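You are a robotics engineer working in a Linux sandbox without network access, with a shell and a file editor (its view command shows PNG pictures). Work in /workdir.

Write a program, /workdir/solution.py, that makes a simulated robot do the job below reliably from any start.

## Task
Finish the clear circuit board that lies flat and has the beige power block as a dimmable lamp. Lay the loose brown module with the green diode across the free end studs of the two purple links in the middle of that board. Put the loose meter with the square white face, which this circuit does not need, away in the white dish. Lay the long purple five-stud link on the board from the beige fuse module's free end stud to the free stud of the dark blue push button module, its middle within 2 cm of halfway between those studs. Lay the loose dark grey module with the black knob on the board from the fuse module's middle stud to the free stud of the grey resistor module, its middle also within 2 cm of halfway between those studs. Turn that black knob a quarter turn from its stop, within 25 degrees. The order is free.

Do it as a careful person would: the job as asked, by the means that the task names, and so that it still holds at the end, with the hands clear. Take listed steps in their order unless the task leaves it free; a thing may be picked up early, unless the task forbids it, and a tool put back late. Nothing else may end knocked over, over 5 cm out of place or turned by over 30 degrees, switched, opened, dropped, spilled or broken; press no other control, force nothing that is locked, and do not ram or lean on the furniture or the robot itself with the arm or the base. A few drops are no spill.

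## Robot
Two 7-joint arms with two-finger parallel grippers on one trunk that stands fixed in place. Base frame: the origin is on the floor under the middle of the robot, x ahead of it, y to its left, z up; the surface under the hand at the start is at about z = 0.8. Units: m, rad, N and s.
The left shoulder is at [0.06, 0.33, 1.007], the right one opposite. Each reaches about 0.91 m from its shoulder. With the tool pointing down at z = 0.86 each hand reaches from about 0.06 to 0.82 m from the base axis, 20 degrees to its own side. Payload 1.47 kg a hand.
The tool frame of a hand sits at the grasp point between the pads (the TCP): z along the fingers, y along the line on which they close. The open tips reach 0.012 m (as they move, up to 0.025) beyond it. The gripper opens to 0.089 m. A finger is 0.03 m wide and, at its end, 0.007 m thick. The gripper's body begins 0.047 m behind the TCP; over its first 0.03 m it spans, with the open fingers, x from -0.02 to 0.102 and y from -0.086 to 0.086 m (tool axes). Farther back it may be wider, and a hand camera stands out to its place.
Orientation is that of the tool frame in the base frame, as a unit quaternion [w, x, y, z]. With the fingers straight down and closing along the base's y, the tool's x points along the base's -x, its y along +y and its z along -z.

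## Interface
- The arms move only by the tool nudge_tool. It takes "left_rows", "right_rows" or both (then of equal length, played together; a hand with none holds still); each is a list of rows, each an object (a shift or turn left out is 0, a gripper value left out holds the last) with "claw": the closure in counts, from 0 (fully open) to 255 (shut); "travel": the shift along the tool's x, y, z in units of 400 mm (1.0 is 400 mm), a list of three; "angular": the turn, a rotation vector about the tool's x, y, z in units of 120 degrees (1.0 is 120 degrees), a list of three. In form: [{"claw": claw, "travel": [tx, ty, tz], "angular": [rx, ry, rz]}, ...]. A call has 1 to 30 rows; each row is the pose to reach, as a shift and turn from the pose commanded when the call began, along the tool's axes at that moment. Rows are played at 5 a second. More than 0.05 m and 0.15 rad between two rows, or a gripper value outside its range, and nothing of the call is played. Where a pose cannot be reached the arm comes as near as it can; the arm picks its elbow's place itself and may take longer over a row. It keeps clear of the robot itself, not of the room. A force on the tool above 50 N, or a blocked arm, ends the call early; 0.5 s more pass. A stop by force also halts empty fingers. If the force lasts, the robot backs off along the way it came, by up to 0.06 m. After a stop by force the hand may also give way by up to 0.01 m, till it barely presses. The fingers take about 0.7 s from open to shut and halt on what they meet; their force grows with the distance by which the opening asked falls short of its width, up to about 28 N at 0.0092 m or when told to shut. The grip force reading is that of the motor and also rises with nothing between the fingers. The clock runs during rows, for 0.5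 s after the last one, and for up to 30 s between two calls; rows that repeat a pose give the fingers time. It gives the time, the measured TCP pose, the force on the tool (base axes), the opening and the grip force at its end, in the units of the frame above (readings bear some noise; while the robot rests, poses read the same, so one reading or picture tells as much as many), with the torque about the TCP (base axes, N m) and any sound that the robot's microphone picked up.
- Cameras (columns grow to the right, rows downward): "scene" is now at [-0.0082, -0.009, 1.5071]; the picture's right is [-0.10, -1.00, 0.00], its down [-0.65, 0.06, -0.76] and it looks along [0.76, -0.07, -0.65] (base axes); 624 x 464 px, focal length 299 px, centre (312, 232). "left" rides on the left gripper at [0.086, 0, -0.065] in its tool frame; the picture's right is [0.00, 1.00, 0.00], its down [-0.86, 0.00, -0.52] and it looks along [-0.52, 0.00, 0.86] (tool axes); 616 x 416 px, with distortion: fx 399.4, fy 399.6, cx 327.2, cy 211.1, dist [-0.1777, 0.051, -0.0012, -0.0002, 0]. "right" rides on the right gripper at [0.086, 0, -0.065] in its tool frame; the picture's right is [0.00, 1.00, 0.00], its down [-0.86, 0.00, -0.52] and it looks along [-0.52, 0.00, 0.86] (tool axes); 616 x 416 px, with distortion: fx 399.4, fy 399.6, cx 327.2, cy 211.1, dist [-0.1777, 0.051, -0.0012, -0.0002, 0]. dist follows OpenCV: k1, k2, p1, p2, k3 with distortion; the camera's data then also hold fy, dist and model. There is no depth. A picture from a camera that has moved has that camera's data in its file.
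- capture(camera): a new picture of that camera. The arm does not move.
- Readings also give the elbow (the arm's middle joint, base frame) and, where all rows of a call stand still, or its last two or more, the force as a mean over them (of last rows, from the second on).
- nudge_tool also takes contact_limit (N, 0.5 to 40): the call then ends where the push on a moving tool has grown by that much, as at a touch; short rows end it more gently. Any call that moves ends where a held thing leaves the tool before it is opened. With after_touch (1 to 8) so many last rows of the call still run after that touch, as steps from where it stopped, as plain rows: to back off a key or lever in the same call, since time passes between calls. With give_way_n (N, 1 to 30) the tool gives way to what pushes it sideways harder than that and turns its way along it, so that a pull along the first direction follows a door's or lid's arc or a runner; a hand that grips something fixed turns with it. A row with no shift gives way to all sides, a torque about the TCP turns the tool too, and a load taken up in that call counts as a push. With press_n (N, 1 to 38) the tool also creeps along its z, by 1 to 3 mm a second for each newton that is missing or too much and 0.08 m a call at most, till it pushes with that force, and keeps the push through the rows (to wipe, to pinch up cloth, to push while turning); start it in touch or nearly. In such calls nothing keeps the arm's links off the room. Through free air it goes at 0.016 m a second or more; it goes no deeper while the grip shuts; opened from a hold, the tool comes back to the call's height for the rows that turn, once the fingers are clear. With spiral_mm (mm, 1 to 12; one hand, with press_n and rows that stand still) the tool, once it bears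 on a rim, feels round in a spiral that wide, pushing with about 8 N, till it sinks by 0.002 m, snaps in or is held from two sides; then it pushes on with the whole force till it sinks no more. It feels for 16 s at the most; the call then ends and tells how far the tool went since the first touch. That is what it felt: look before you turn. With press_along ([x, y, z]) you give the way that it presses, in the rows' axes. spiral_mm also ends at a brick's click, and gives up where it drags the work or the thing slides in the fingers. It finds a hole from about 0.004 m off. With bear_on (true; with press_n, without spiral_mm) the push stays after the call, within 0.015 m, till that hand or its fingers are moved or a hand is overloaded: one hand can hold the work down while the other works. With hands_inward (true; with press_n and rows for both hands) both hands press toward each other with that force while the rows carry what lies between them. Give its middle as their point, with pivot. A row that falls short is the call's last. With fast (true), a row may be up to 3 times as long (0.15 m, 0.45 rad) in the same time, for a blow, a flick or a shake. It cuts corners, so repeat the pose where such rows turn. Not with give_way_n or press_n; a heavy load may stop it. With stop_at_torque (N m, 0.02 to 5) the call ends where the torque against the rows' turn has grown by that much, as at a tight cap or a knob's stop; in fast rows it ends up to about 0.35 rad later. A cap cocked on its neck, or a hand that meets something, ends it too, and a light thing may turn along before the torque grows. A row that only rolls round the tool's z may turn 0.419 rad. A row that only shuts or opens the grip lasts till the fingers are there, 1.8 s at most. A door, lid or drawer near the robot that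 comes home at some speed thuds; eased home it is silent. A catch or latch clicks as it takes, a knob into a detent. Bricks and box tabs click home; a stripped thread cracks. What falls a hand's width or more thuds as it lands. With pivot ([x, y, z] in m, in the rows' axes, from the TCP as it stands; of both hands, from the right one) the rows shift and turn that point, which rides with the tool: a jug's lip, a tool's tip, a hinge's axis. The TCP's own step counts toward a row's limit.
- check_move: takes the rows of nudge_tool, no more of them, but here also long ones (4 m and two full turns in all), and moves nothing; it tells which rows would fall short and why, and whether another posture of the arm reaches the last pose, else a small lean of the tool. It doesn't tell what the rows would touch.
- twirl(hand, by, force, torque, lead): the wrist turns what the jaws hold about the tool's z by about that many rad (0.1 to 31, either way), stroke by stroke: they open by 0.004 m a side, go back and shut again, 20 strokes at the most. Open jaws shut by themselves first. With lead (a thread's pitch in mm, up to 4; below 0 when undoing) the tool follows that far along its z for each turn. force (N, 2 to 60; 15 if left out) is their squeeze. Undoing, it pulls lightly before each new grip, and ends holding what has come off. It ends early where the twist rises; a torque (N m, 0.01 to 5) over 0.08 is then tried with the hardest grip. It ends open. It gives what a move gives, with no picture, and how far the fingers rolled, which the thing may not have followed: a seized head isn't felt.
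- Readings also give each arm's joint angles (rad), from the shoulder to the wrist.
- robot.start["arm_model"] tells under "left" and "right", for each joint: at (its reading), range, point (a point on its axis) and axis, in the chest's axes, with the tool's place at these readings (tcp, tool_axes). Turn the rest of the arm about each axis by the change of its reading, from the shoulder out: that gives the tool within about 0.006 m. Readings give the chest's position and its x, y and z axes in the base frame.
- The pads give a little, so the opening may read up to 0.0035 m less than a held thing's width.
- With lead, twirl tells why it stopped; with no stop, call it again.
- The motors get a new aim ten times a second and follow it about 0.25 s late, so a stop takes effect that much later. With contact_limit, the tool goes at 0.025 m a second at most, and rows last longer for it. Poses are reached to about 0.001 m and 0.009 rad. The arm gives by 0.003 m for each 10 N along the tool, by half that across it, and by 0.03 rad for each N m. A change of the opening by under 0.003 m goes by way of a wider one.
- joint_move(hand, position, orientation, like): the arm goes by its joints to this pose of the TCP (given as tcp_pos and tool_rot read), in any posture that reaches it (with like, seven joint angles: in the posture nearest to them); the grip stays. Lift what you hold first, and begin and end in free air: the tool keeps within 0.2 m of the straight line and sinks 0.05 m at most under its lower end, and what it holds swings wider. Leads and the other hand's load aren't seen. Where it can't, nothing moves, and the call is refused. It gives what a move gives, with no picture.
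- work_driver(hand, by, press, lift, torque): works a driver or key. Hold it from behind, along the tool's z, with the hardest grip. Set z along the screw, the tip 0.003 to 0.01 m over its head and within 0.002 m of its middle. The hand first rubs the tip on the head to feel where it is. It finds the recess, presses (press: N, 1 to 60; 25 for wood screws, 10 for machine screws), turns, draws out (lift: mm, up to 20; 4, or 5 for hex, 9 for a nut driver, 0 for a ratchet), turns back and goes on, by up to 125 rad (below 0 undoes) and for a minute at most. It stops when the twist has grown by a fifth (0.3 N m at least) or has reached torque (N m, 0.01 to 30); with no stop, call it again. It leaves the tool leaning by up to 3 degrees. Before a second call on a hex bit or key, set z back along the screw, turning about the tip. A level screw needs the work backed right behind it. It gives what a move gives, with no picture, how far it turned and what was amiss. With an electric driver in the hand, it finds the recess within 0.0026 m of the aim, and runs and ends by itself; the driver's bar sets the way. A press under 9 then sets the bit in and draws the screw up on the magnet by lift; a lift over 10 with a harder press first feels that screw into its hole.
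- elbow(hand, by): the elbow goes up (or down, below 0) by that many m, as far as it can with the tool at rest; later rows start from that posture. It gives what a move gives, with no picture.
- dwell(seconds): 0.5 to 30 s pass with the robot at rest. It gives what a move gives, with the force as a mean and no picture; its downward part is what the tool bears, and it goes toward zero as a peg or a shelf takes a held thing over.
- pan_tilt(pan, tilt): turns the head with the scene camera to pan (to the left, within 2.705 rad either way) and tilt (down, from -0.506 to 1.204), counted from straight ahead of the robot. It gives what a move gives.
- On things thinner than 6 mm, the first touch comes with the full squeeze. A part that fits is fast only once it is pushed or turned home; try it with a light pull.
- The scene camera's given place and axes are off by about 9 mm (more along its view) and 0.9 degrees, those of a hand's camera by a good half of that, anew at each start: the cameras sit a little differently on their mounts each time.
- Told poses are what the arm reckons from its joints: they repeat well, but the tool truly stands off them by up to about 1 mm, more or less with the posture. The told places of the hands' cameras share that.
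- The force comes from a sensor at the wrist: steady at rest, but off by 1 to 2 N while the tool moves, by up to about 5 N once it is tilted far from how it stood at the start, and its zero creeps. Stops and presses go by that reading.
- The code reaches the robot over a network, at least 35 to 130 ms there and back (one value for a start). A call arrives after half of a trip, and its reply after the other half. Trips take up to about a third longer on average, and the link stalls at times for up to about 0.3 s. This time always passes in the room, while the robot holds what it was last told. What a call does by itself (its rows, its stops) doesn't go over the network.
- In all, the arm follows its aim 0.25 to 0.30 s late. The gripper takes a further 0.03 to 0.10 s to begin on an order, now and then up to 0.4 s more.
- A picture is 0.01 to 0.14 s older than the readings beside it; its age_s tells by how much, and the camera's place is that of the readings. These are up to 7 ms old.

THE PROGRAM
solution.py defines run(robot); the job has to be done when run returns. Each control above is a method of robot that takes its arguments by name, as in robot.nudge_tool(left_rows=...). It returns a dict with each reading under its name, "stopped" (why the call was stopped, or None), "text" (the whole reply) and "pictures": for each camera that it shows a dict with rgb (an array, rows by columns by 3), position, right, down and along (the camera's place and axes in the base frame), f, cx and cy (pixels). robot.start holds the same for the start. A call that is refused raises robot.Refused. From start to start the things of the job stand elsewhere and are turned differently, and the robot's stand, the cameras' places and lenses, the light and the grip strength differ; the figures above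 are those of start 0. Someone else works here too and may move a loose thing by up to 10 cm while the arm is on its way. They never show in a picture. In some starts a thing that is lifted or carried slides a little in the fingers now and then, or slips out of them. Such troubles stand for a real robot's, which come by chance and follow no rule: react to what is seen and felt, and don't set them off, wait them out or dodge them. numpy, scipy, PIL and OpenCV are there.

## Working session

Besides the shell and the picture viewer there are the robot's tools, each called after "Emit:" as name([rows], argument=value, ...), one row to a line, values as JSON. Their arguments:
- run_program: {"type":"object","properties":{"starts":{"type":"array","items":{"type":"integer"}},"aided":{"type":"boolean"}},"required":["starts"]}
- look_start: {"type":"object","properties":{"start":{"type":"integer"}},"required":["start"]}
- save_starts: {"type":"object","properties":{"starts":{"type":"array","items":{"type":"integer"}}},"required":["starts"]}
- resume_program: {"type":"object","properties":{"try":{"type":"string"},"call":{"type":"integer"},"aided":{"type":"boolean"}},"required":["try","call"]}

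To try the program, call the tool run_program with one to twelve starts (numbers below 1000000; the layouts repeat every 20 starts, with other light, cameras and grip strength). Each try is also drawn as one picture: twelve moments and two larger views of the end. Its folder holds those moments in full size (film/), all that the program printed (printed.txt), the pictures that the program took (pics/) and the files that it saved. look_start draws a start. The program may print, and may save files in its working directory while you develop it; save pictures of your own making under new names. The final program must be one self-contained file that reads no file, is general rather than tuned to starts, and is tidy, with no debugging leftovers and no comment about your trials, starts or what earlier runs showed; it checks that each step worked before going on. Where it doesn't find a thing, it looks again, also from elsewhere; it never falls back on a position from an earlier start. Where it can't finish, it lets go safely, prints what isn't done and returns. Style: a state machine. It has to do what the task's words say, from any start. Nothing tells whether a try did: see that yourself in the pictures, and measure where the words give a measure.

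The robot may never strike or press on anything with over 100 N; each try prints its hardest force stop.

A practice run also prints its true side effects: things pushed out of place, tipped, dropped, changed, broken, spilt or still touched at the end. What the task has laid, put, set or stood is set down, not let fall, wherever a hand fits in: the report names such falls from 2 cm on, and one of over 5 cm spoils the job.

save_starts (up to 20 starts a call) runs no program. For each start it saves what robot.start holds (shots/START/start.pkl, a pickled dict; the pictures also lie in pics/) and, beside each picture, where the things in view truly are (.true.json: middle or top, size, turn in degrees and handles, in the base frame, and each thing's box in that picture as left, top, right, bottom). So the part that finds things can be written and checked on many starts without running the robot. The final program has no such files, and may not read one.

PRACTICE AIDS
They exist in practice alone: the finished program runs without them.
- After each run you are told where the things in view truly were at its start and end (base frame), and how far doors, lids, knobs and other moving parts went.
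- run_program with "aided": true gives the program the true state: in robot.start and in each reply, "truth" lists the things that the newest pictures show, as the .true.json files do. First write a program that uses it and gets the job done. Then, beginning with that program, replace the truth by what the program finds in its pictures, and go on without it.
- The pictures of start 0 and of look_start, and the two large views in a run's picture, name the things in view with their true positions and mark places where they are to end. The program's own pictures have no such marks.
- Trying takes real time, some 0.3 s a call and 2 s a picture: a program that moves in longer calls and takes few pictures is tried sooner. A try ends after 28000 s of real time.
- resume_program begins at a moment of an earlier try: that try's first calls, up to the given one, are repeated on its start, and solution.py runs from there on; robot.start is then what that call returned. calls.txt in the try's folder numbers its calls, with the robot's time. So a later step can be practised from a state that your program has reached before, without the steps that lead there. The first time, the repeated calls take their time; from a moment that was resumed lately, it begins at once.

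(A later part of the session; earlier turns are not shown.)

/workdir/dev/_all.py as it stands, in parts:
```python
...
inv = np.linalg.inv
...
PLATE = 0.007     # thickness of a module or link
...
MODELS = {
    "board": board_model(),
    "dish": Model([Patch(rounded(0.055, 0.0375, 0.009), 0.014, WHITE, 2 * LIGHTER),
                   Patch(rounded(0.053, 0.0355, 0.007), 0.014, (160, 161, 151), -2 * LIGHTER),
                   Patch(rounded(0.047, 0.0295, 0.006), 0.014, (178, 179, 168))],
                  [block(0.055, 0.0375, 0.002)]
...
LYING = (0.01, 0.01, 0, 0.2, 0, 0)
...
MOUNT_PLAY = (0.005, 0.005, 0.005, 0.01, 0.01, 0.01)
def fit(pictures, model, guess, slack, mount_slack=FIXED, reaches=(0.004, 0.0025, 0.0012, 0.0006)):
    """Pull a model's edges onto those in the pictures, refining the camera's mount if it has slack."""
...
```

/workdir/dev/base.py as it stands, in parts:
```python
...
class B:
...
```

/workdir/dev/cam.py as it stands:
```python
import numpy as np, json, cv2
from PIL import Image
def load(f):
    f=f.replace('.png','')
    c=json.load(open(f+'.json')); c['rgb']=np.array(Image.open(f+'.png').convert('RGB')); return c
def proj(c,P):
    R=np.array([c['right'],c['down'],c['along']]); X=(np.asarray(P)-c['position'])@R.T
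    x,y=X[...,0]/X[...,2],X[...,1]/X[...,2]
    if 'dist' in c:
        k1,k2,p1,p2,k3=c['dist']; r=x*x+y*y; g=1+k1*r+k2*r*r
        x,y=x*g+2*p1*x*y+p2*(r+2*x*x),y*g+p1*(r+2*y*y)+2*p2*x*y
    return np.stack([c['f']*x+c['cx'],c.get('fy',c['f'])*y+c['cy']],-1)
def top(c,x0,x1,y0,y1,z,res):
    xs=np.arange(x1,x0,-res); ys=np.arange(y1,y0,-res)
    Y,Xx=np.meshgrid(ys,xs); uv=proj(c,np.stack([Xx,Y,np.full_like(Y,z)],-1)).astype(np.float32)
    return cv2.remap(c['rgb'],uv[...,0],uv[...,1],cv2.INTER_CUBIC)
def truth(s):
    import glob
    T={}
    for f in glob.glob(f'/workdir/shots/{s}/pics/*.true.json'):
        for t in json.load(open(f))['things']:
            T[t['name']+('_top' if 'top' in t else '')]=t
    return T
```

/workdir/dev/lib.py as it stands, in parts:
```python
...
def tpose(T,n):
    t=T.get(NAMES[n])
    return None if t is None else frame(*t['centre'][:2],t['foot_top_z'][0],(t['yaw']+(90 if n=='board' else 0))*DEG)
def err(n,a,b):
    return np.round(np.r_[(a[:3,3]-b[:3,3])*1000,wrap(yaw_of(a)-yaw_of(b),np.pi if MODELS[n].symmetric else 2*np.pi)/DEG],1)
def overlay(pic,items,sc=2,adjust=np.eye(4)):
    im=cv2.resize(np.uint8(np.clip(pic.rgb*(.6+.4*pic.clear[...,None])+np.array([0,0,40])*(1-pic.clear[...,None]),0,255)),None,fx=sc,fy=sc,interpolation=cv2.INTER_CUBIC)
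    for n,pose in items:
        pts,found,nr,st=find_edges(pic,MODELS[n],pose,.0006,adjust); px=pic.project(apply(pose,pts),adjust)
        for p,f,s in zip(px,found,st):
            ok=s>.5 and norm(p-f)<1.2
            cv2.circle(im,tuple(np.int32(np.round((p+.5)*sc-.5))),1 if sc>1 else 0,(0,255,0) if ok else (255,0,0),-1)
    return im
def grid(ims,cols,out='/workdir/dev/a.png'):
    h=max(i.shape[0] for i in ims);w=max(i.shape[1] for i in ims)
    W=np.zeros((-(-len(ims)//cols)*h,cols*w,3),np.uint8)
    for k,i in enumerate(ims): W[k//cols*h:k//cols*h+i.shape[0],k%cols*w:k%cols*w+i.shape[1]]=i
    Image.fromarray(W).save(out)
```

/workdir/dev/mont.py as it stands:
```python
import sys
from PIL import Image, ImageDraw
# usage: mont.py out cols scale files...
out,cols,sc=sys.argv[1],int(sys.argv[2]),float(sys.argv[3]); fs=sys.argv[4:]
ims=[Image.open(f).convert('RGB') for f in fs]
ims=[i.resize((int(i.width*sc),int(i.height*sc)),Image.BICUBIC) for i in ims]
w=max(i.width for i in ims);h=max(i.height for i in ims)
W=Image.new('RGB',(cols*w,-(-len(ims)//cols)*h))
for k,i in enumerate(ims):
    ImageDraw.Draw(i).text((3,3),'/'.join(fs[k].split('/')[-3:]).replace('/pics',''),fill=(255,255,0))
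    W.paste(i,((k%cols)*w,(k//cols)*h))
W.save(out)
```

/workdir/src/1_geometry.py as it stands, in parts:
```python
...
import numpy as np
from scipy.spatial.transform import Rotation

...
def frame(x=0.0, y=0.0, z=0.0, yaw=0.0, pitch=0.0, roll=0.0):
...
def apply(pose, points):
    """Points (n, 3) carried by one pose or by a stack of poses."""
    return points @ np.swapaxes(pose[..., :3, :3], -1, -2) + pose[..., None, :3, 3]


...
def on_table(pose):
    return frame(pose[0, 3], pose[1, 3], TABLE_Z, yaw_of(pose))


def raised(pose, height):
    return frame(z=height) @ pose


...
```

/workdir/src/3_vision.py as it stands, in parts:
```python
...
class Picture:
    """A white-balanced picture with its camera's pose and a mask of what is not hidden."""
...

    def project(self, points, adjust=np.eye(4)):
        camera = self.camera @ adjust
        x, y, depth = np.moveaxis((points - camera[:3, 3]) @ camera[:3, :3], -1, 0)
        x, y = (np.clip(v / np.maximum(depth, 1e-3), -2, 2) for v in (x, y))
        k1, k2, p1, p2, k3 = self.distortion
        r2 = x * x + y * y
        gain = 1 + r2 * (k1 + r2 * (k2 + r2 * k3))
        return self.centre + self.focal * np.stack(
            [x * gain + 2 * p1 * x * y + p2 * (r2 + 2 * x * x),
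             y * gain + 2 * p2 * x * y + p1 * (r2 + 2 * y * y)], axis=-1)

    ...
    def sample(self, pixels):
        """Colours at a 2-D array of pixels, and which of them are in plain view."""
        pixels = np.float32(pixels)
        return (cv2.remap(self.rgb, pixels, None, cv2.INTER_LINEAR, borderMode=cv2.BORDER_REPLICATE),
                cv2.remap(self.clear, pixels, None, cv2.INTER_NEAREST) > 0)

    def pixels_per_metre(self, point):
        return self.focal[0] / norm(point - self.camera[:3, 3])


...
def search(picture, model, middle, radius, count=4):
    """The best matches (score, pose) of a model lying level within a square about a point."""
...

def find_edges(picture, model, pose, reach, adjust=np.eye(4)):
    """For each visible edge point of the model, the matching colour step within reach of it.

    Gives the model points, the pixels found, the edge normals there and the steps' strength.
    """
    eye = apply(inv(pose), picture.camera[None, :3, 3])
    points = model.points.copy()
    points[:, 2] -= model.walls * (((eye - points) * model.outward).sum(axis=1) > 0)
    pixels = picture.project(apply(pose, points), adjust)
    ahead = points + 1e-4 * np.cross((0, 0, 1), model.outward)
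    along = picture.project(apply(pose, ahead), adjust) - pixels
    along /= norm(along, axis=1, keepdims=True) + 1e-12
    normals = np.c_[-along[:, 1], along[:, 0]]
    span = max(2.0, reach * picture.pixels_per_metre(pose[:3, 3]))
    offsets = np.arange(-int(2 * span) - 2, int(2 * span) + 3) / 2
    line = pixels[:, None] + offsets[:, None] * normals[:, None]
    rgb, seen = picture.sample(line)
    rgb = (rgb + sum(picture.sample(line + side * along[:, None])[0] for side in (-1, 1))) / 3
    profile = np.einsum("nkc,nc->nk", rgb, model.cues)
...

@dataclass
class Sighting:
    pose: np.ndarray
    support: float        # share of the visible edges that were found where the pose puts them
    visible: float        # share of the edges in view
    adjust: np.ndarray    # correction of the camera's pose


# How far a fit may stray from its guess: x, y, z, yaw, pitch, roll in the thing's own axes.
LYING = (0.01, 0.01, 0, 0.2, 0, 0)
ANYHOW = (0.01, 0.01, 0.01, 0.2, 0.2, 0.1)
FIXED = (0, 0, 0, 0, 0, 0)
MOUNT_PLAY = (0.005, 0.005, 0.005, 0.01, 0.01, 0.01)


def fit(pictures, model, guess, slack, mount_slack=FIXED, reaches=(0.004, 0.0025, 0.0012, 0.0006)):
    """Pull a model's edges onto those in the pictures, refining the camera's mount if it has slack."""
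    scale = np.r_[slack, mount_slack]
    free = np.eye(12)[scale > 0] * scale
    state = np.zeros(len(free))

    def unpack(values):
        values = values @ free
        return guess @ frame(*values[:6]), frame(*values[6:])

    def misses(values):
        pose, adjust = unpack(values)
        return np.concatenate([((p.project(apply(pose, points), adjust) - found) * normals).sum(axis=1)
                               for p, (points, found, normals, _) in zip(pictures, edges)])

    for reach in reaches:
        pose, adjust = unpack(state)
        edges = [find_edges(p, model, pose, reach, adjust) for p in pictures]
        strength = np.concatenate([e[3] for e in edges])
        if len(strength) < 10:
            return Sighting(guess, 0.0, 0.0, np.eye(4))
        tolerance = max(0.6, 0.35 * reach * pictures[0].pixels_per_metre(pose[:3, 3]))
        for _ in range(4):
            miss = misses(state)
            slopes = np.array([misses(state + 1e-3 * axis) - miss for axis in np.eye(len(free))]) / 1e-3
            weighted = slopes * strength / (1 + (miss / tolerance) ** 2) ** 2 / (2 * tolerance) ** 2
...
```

View /workdir/dev/a.png

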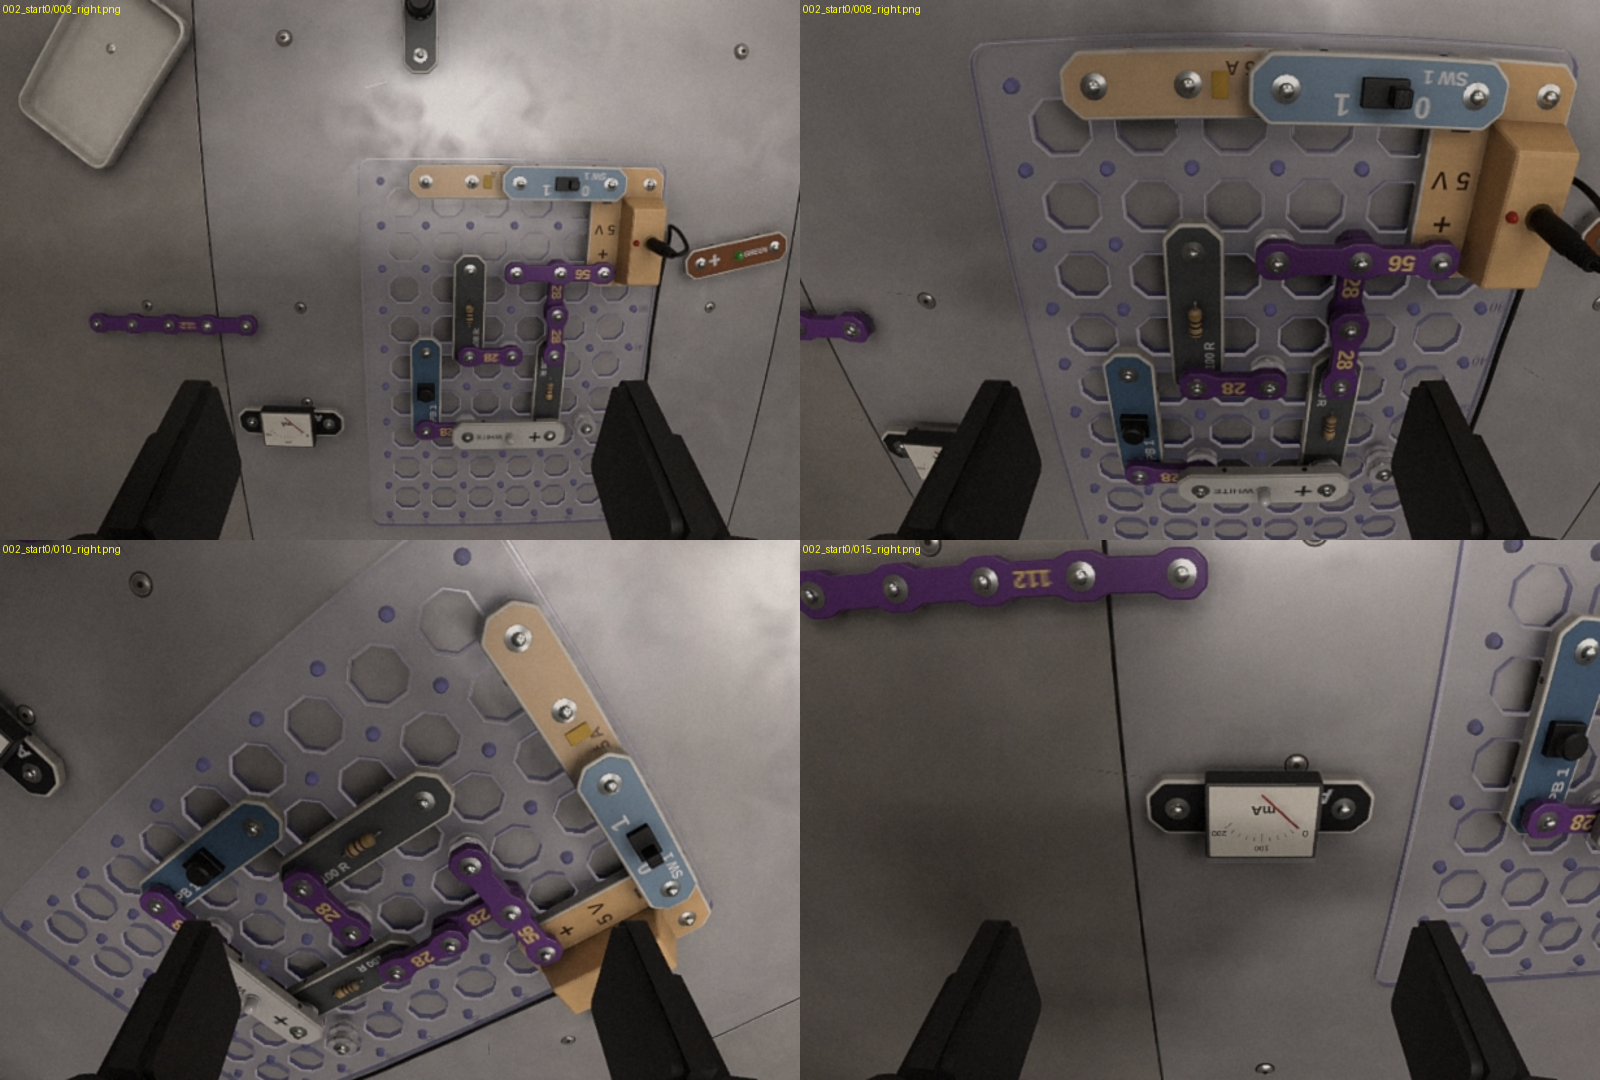

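```bash
cd /workdir && cat >> dev/lib.py <<'EOF'
def told_cam(c):
    T=frame(*c['position']); T[:3,:3]=Rotation.from_matrix(np.transpose([c['right'],c['down'],c['along']])).as_matrix(); return T
def tool_of(st,h):
    T=frame(*st[h+'_tcp_pos']); T[:3,:3]=Rotation.from_quat(st[h+'_tool_rot'],scalar_first=True).as_matrix(); return T
def start(s): return pickle.load(open(f'/workdir/shots/{s}/start.pkl','rb'))
def rpic(run,name,w=.089,corr=np.eye(4)):
    d=glob.glob(f'/workdir/runs/{run}_*')[0]; s=int(d.split('start')[-1].split('_')[0])%20; st=start(s); h=name.split('_')[1]
    c=load(f'{d}/pics/{name}')
    if h=='scene': return Picture(c)
    mount=inv(tool_of(st,h))@told_cam(st['pictures'][h])
    return Picture(c,corr,told_cam(c)@inv(mount),w)
def six(T): return np.round(np.r_[T[:3,3]*1000,Rotation.from_matrix(T[:3,:3]).as_euler('ZYX',degrees=True)],2)
EOF
cat > dev/t4.py <<'EOF'
from lib import *
T=truth(0); B=tpose(T,'board')
P=[rpic('002',n) for n in('003_right','006_right','008_right','010_right')]
for p in P:
    t0=time.time(); m=search(p,MODELS['board'],B[:2,3]+.02,.06,2); t1=time.time()
    f=fit([p],MODELS['board'],m[0][1],LYING,MOUNT_PLAY)
    print([round(a,2) for a,_ in m],err('board',m[0][1],B),err('board',f.pose,B),round(f.support,2),round(f.visible,2),six(f.adjust),round(t1-t0,2),round(time.time()-t1,2))
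f=fit(P,MODELS['board'],f.pose,LYING,MOUNT_PLAY,reaches=(.006,.004,.0025,.0012,.0006))
print(err('board',f.pose,B),round(f.support,2),round(f.visible,2),six(f.adjust))
P=[rpic('002',n,corr=f.adjust) for n in('003_right','008_right','010_right','015_right')]
ims=[]
for p in P:
    it=[]
    for n in MODELS:
        g=fit([p],MODELS[n],tpose(T,n),LYING)
        if g.visible>.2: print(n,err(n,g.pose,tpose(T,n)),round(g.support,2),round(g.visible,2)); it.append((n,g.pose))
    ims.append(overlay(p,it,1.5))
grid(ims,2)
EOF
cd dev && python3 t4.py
```

```text
[0.57, 0.48] [ 1.3 -4.9  0.   0. ] [ 4.5 -3.5  0.   0.3] 0.77 1.0 [-0.38  1.81 -9.5   0.03  0.11 -0.09] 0.73 0.02
[0.56, 0.46] [ 1.3 -4.9  0.   0. ] [ 4.2 -3.6  0.   0.2] 0.75 1.0 [-0.29  1.75 -9.45  0.03  0.09  0.02] 0.72 0.02
[0.61, 0.5] [ 4.4 -4.9  0.   0. ] [ 6.9 -4.   0.   0.1] 0.7 1.0 [-0.26  3.69 -7.31 -0.06 -0.1   0.16] 0.72 0.02
[0.54, 0.44] [ 4.4 -4.9  0.   0. ] [6.7 0.5 0.  0.1] 0.48 0.99 [-0.36  1.26 -4.84  0.09  0.09 -0.63] 0.72 0.02
[ 5.1 -1.7  0.  -0.7] 0.23 1.0 [ 1.73 -4.1  -1.6   0.52 -0.41 -0.86]
board [ 1.  -0.3  0.  -0.6] 0.08 1.0
dish [ 2.2  1.8  0.  -0.5] 0.61 0.75
dimmer [-2.3 -2.4  0.  -0.4] 0.38 0.43
diode [1.  0.  0.  0.1] 0.44 0.91
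link [ 0.4 -2.   0.  -0.5] 0.63 1.0
meter [-0.6 -3.6  0.  -0.3] 0.74 1.0
board [ 0.8 -1.8  0.  -0.6] 0.15 1.0
link [ 0.8 -1.2  0.   0.1] 0.29 0.25
meter [-4.1  1.9  0.   2.7] 0.74 0.3
board [ 1.1 -1.8  0.  -0.5] 0.16 1.0
meter [-3.4 -0.8  0.  -0.1] 0.51 0.27
link [ 2.5  0.4  0.  -0.6] 0.36 0.91
meter [-1.2 -0.6  0.   0. ] 0.33 1.0
```

View /workdir/dev/a.png

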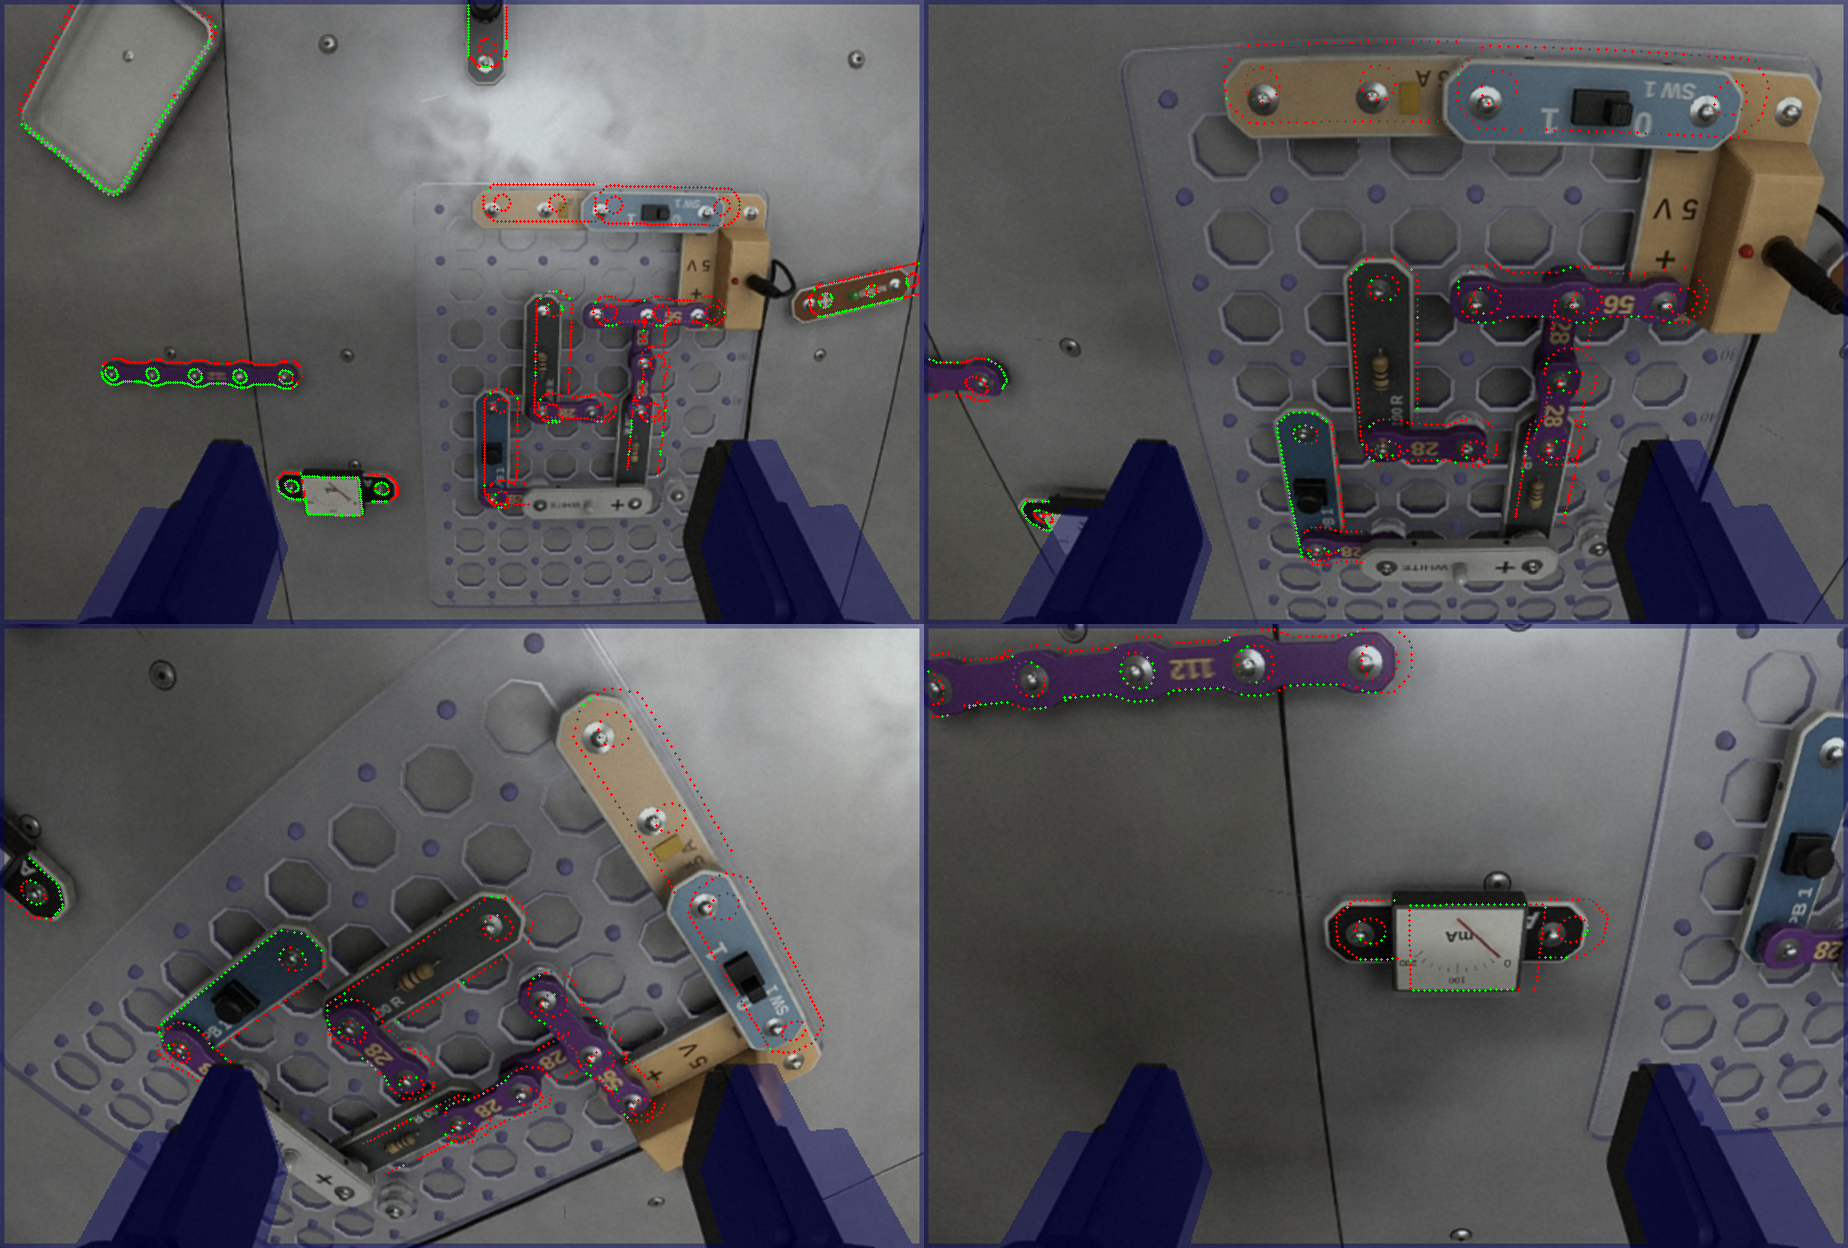

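```bash
cd /workdir && python3 - <<'EOF'
import re
s=open('src/3_vision.py').read()
a=s.index('@dataclass\nclass Sighting')
s=s[:a]+'''@dataclass
class Sighting:
    pose: np.ndarray
    support: float        # share of the visible edges that were found where the pose puts them
    visible: float        # share of the edges in view


# How far a fit may stray from its guess: x, y, z, yaw, pitch, roll in the thing's own axes.
LYING = (0.01, 0.01, 0, 0.2, 0, 0)
LEVEL = (0.01, 0.01, 0.01, 0.2, 0.02, 0.02)
ANYHOW = (0.01, 0.01, 0.01, 0.2, 0.2, 0.1)
MOUNT_PLAY = (0.005, 0.005, 0.005, 0.01, 0.01, 0.01)


def fit(picture, model, guess, slack, reach=0.004):
    """Pull a model's edges onto those in the picture, looking less far for them each round."""
    free = np.diag(slack)[np.nonzero(slack)]
    state, unit = np.zeros(len(free)), np.eye(len(free))

    def misses(values):
        pixels = picture.project(apply(guess @ frame(*values @ free), points))
        return ((pixels - found) * normals).sum(axis=1)

    for span in np.geomspace(reach, 0.0006, 8):
        points, found, normals, strength = find_edges(picture, model, guess @ frame(*state @ free), span)
        if len(points) < 10:
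            return Sighting(guess, 0.0, 0.0)
        tolerance = max(0.7, 0.5 * span * picture.pixels_per_metre(guess[:3, 3]))
        for _ in range(3):
            miss = misses(state)
            slopes = np.array([misses(state + 1e-3 * axis) - miss for axis in unit]) / 1e-3
            weighted = slopes * strength / (1 + (miss / tolerance) ** 2) ** 2 / (2 * tolerance) ** 2
            state = state - np.linalg.solve(weighted @ slopes.T + unit, weighted @ miss + state)
    support = np.mean(strength * (np.abs(misses(state)) < 1.7 * tolerance))
    return Sighting(guess @ frame(*state @ free), support, len(points) / len(model.points))


def calibrate(pictures, poses):
    """The board's pose and the correction of a hand camera's mount that explain all its views."""
    points = MODELS["board"].points[::8]
    shown = [picture.project(apply(pose, points)) for picture, pose in zip(pictures, poses)]
    seen = [picture.sample(pixels[None])[1][0] for picture, pixels in zip(pictures, shown)]

    def unpack(values):
        return on_table(poses[0]) @ frame(*values[:2], yaw=values[2]), frame(*values[3:])

    def misses(values):
        board, correction = unpack(values)
        return np.concatenate(
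            [(picture.project(apply(board, points), correction) - pixels)[used].ravel() / 3
             for picture, pixels, used in zip(pictures, shown, seen)] + [values[3:] / MOUNT_PLAY])

    return unpack(least_squares(misses, np.zeros(9), x_scale=0.01).x)


def slid_along_view(picture, pose, height):
    """The pose that shows at the same spot of the picture, but lies that much higher."""
    ray = picture.camera[:3, 3] - raised(pose, PLATE)[:3, 3]
    return frame(*ray * height / ray[2]) @ pose


'''
s=s.replace('def find_edges(picture, model, pose, reach, adjust=np.eye(4)):','def find_edges(picture, model, pose, reach):')
s=s.replace('picture.project(apply(pose, points), adjust)\n    ahead','picture.project(apply(pose, points))\n    ahead').replace('picture.project(apply(pose, ahead), adjust)','picture.project(apply(pose, ahead))')
s=s.replace('''    def project(self, points, adjust=np.eye(4)):
        camera = self.camera @ adjust''','''    def project(self, points, correction=np.eye(4)):
        camera = self.camera @ correction''')
open('src/3_vision.py','w').write(s)
s=open('src/1_geometry.py').read()
s=s.replace('from scipy.spatial','from scipy.optimize import least_squares\nfrom scipy.spatial')
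open('src/1_geometry.py','w').write(s)
s=open('dev/lib.py').read()
s=s.replace('.0006,adjust)','.0006)')
open('dev/lib.py','w').write(s)
EOF
cat > dev/t4.py <<'EOF'
from lib import *
T=truth(0); B=tpose(T,'board')
P=[rpic('002',n) for n in('003_right','008_right','010_right')]
F=[]
for p in P:
    t0=time.time(); m=search(p,MODELS['board'],B[:2,3]+.02,.06,2); t1=time.time()
    for dz in(-.012,-.006,0,.006,.012):
        f=fit(p,MODELS['board'],slid_along_view(p,m[0][1],dz),LEVEL,.005)
        print(dz,six(inv(B)@f.pose),round(f.support,2),round(f.visible,2),round(t1-t0,2),round(time.time()-t1,2))
        if dz==-.006: F.append(f.pose)
b,c=calibrate(P,F); print(err('board',b,B),six(c))
P=[rpic('002',n,corr=c) for n in('003_right','008_right','010_right','015_right')]
ims=[]
for p in P:
    it=[]
    for n in MODELS:
        g=fit(p,MODELS[n],tpose(T,n),LYING); g2=fit(p,MODELS[n],tpose(T,n),LEVEL)
        if g.visible>.2: print(n,err(n,g.pose,tpose(T,n)),round(g.support,2),round(g.visible,2),err(n,g2.pose,tpose(T,n)),round(g2.support,2)); it.append((n,g.pose))
    ims.append(overlay(p,it,1.5))
grid(ims,2)
EOF
cd dev && python3 t4.py
```

```text
-0.012 [  4.99  -3.86 -10.37   0.17  -0.07  -0.26] 0.76 1.0 1.13 0.04
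-0.006 [  4.98  -3.84 -10.3    0.19  -0.09  -0.2 ] 0.77 1.0 1.13 0.07
0 [  4.97  -3.83 -10.24   0.2   -0.1   -0.17] 0.76 1.0 1.13 0.1
0.006 [  4.96  -3.81 -10.18   0.21  -0.12  -0.12] 0.76 1.0 1.13 0.13
0.012 [  4.95  -3.8  -10.13   0.22  -0.14  -0.07] 0.76 1.0 1.13 0.16
-0.012 [ 8.61 -3.66 -8.65 -0.09  0.28 -0.21] 0.51 1.0 0.81 0.03
-0.006 [ 8.17 -3.56 -8.13  0.03 -0.07 -0.06] 0.74 1.0 0.81 0.07
0 [ 8.17 -3.56 -8.12  0.03 -0.07 -0.06] 0.75 1.0 0.81 0.11
0.006 [ 7.5  -4.08 -7.25 -0.11  0.09 -0.54] 0.58 1.0 0.81 0.14
0.012 [-6.34 -6.59  7.41 -1.37 -0.13 -0.11] 0.17 0.96 0.81 0.18
-0.012 [ 7.    1.95 -7.98 -0.01 -0.17  0.07] 0.72 0.99 0.76 0.03
-0.006 [ 6.99  1.95 -7.97  0.   -0.16  0.07] 0.72 0.99 0.76 0.06
0 [ 6.98  1.94 -7.96  0.   -0.16  0.07] 0.72 0.99 0.76 0.1
0.006 [ 4.75 -3.69 -2.05 -0.47 -0.32 -1.05] 0.28 1.0 0.76 0.13
0.012 [ -5.79 -11.47  10.    -0.25  -0.09   0.07] 0.14 1.0 0.76 0.17
[ 2.1 -2.   0.   0. ] [ 0.98 -1.89 -9.89  0.15  0.19 -0.27]
board [ 1.9 -1.8  0.   0.1] 0.77 1.0 [ 2.1 -2.  -0.5  0. ] 0.76
dish [ 1.1 -1.3  0.   0.5] 0.95 0.77 [ 1.2 -2.3 -1.4  0.4] 0.95
dimmer [ 0.8 -2.7  0.   0.7] 0.79 0.51 [ -0.5  -2.3 -11.    0.1] 1.0
diode [ 0.8 -1.8  0.   0.3] 0.73 1.0 [ 3.   3.1 -7.5  0.5] 0.99
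link [ 1.  -2.2  0.  -0.1] 0.67 1.0 [ 1.5 -2.8 -1.2 -0.1] 0.67
meter [ 1.1 -2.6  0.   0.5] 0.75 0.94 [-4.3  0.5  8.   0.3] 0.75
board [ 2.1 -2.   0.  -0. ] 0.73 1.0 [ 2.2 -2.   0.1 -0. ] 0.74
link [ 0.1 -1.8  0.  -0.9] 0.56 0.27 [ 0.7 -2.5 -0.7 -0.9] 0.54
meter [-0.5 -1.7  0.   4. ] 0.68 0.36 [ 0.6 -2.5 -0.8  3.7] 0.66
board [ 2.1 -2.1  0.  -0. ] 0.73 1.0 [ 2.1 -1.9  0.1 -0. ] 0.72
meter [-1.6 -2.7  0.  -4.3] 0.79 0.3 [ 5.2 -3.4 -5.2 -1.5] 0.88
link [ 0.4 -2.9  0.   0. ] 0.67 0.94 [ 0.8 -3.7 -1.8 -0.1] 0.87
meter [ 0.1 -3.5  0.  -0.1] 0.77 1.0 [ 0.3 -3.4 -0.2  0. ] 0.79
```

View /workdir/dev/a.png

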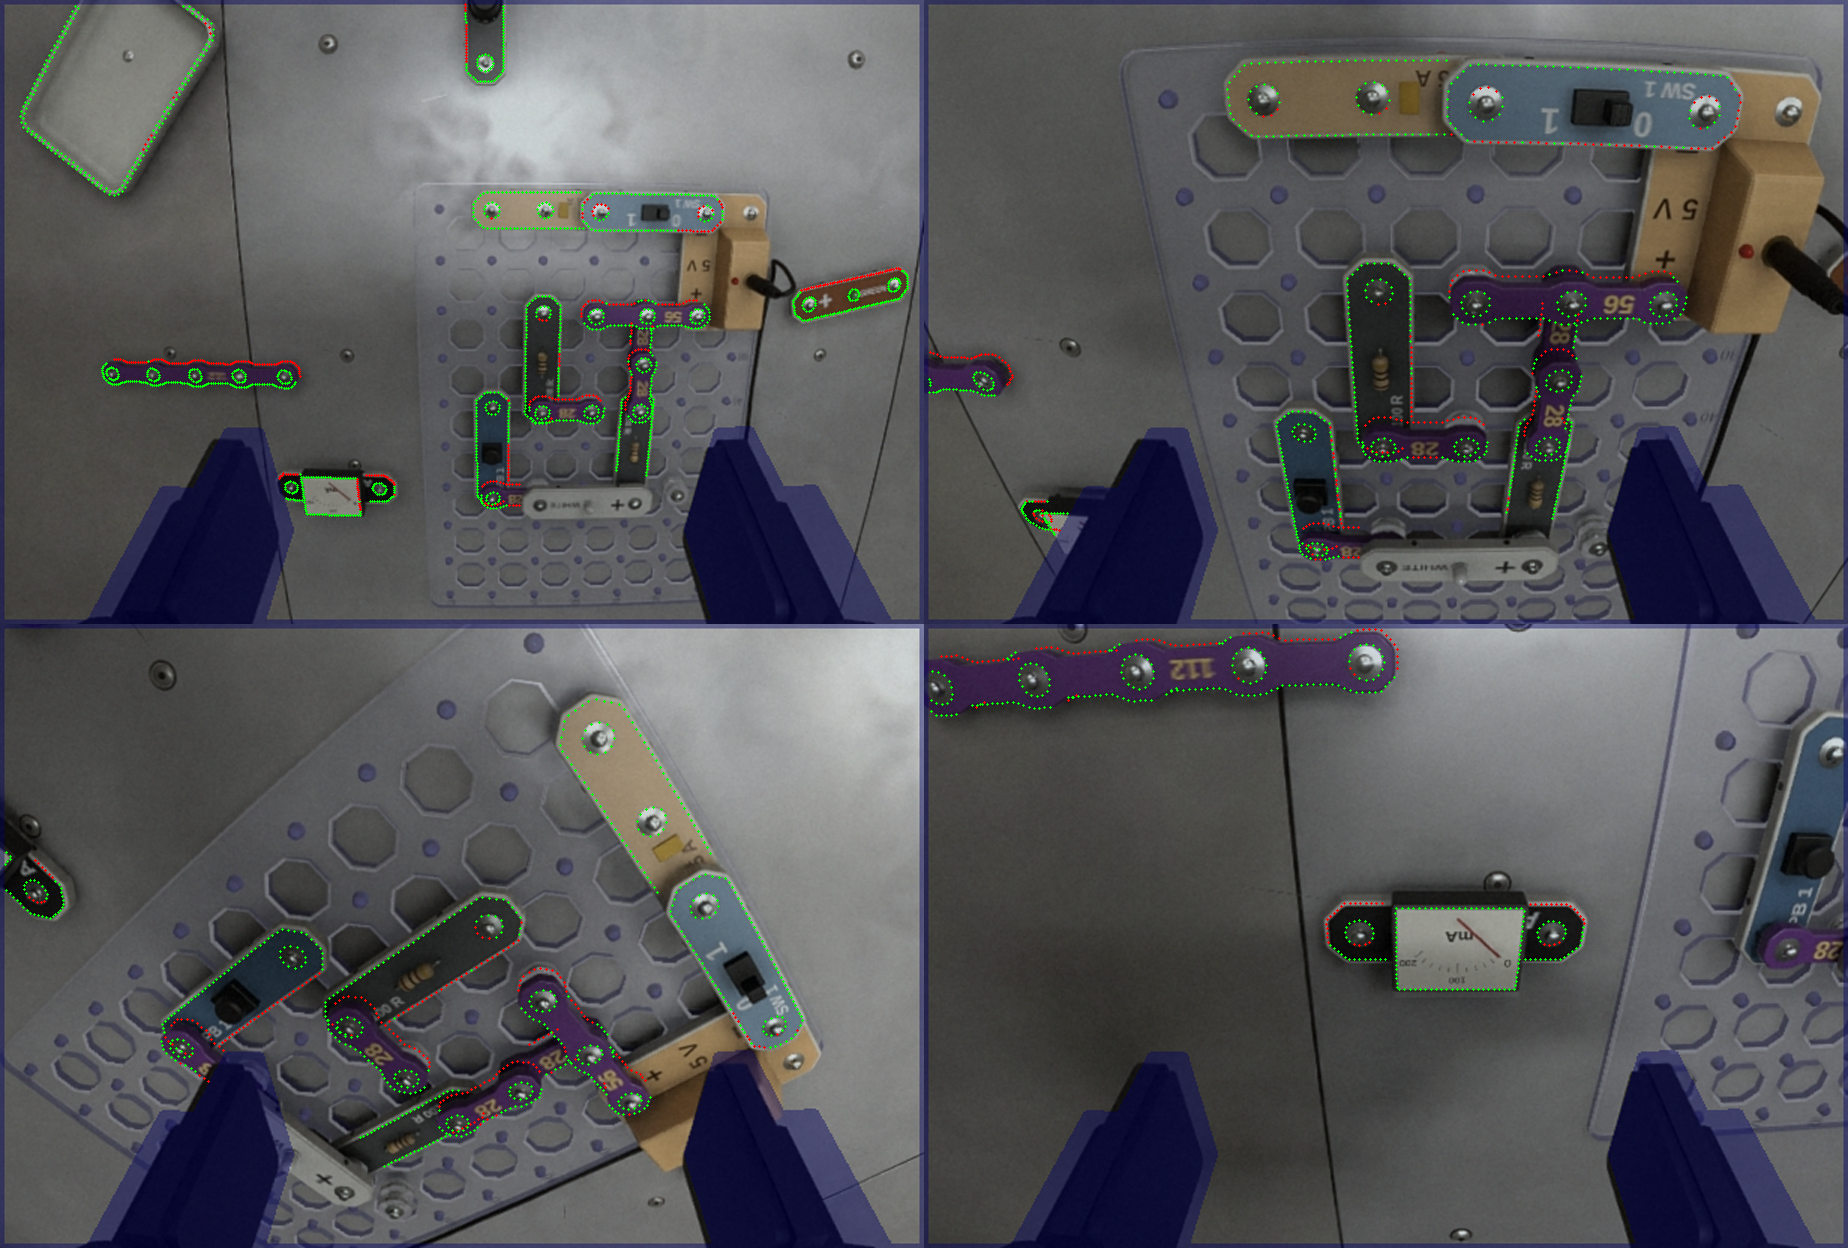

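```bash
cd /workdir && cat > dev/t5.py <<'EOF'
from lib import *
def crop(f,x0,y0,w=150,h=100,sc=4,g=1.6):
    im=np.array(Image.open('/workdir/runs/'+f+'.png').convert('RGB'))[y0:y0+h,x0:x0+w]
    return np.uint8(np.clip(cv2.resize(im,None,fx=sc,fy=sc,interpolation=cv2.INTER_CUBIC)*g,0,255))
grid([crop('002_start0/pics/008_right',330,150),crop('002_start0/pics/008_right',260,260),crop('002_start0/pics/015_right',180,0),
crop('002_start0/pics/015_right',255,160),crop('002_start0/pics/015_right',466,130),crop('002_start0/pics/010_right',200,220)],3)
EOF
cd dev && python3 t5.py; cd ..; python3 dev/mont.py dev/b.png 3 1 runs/003_start5/pics/{034_right,041_right,046_right,064_left,076_left,087_left}.png runs/005_start17/pics/{039,109}_right.png runs/006_start17/pics/042_right.png
```

```text
(no output)
```

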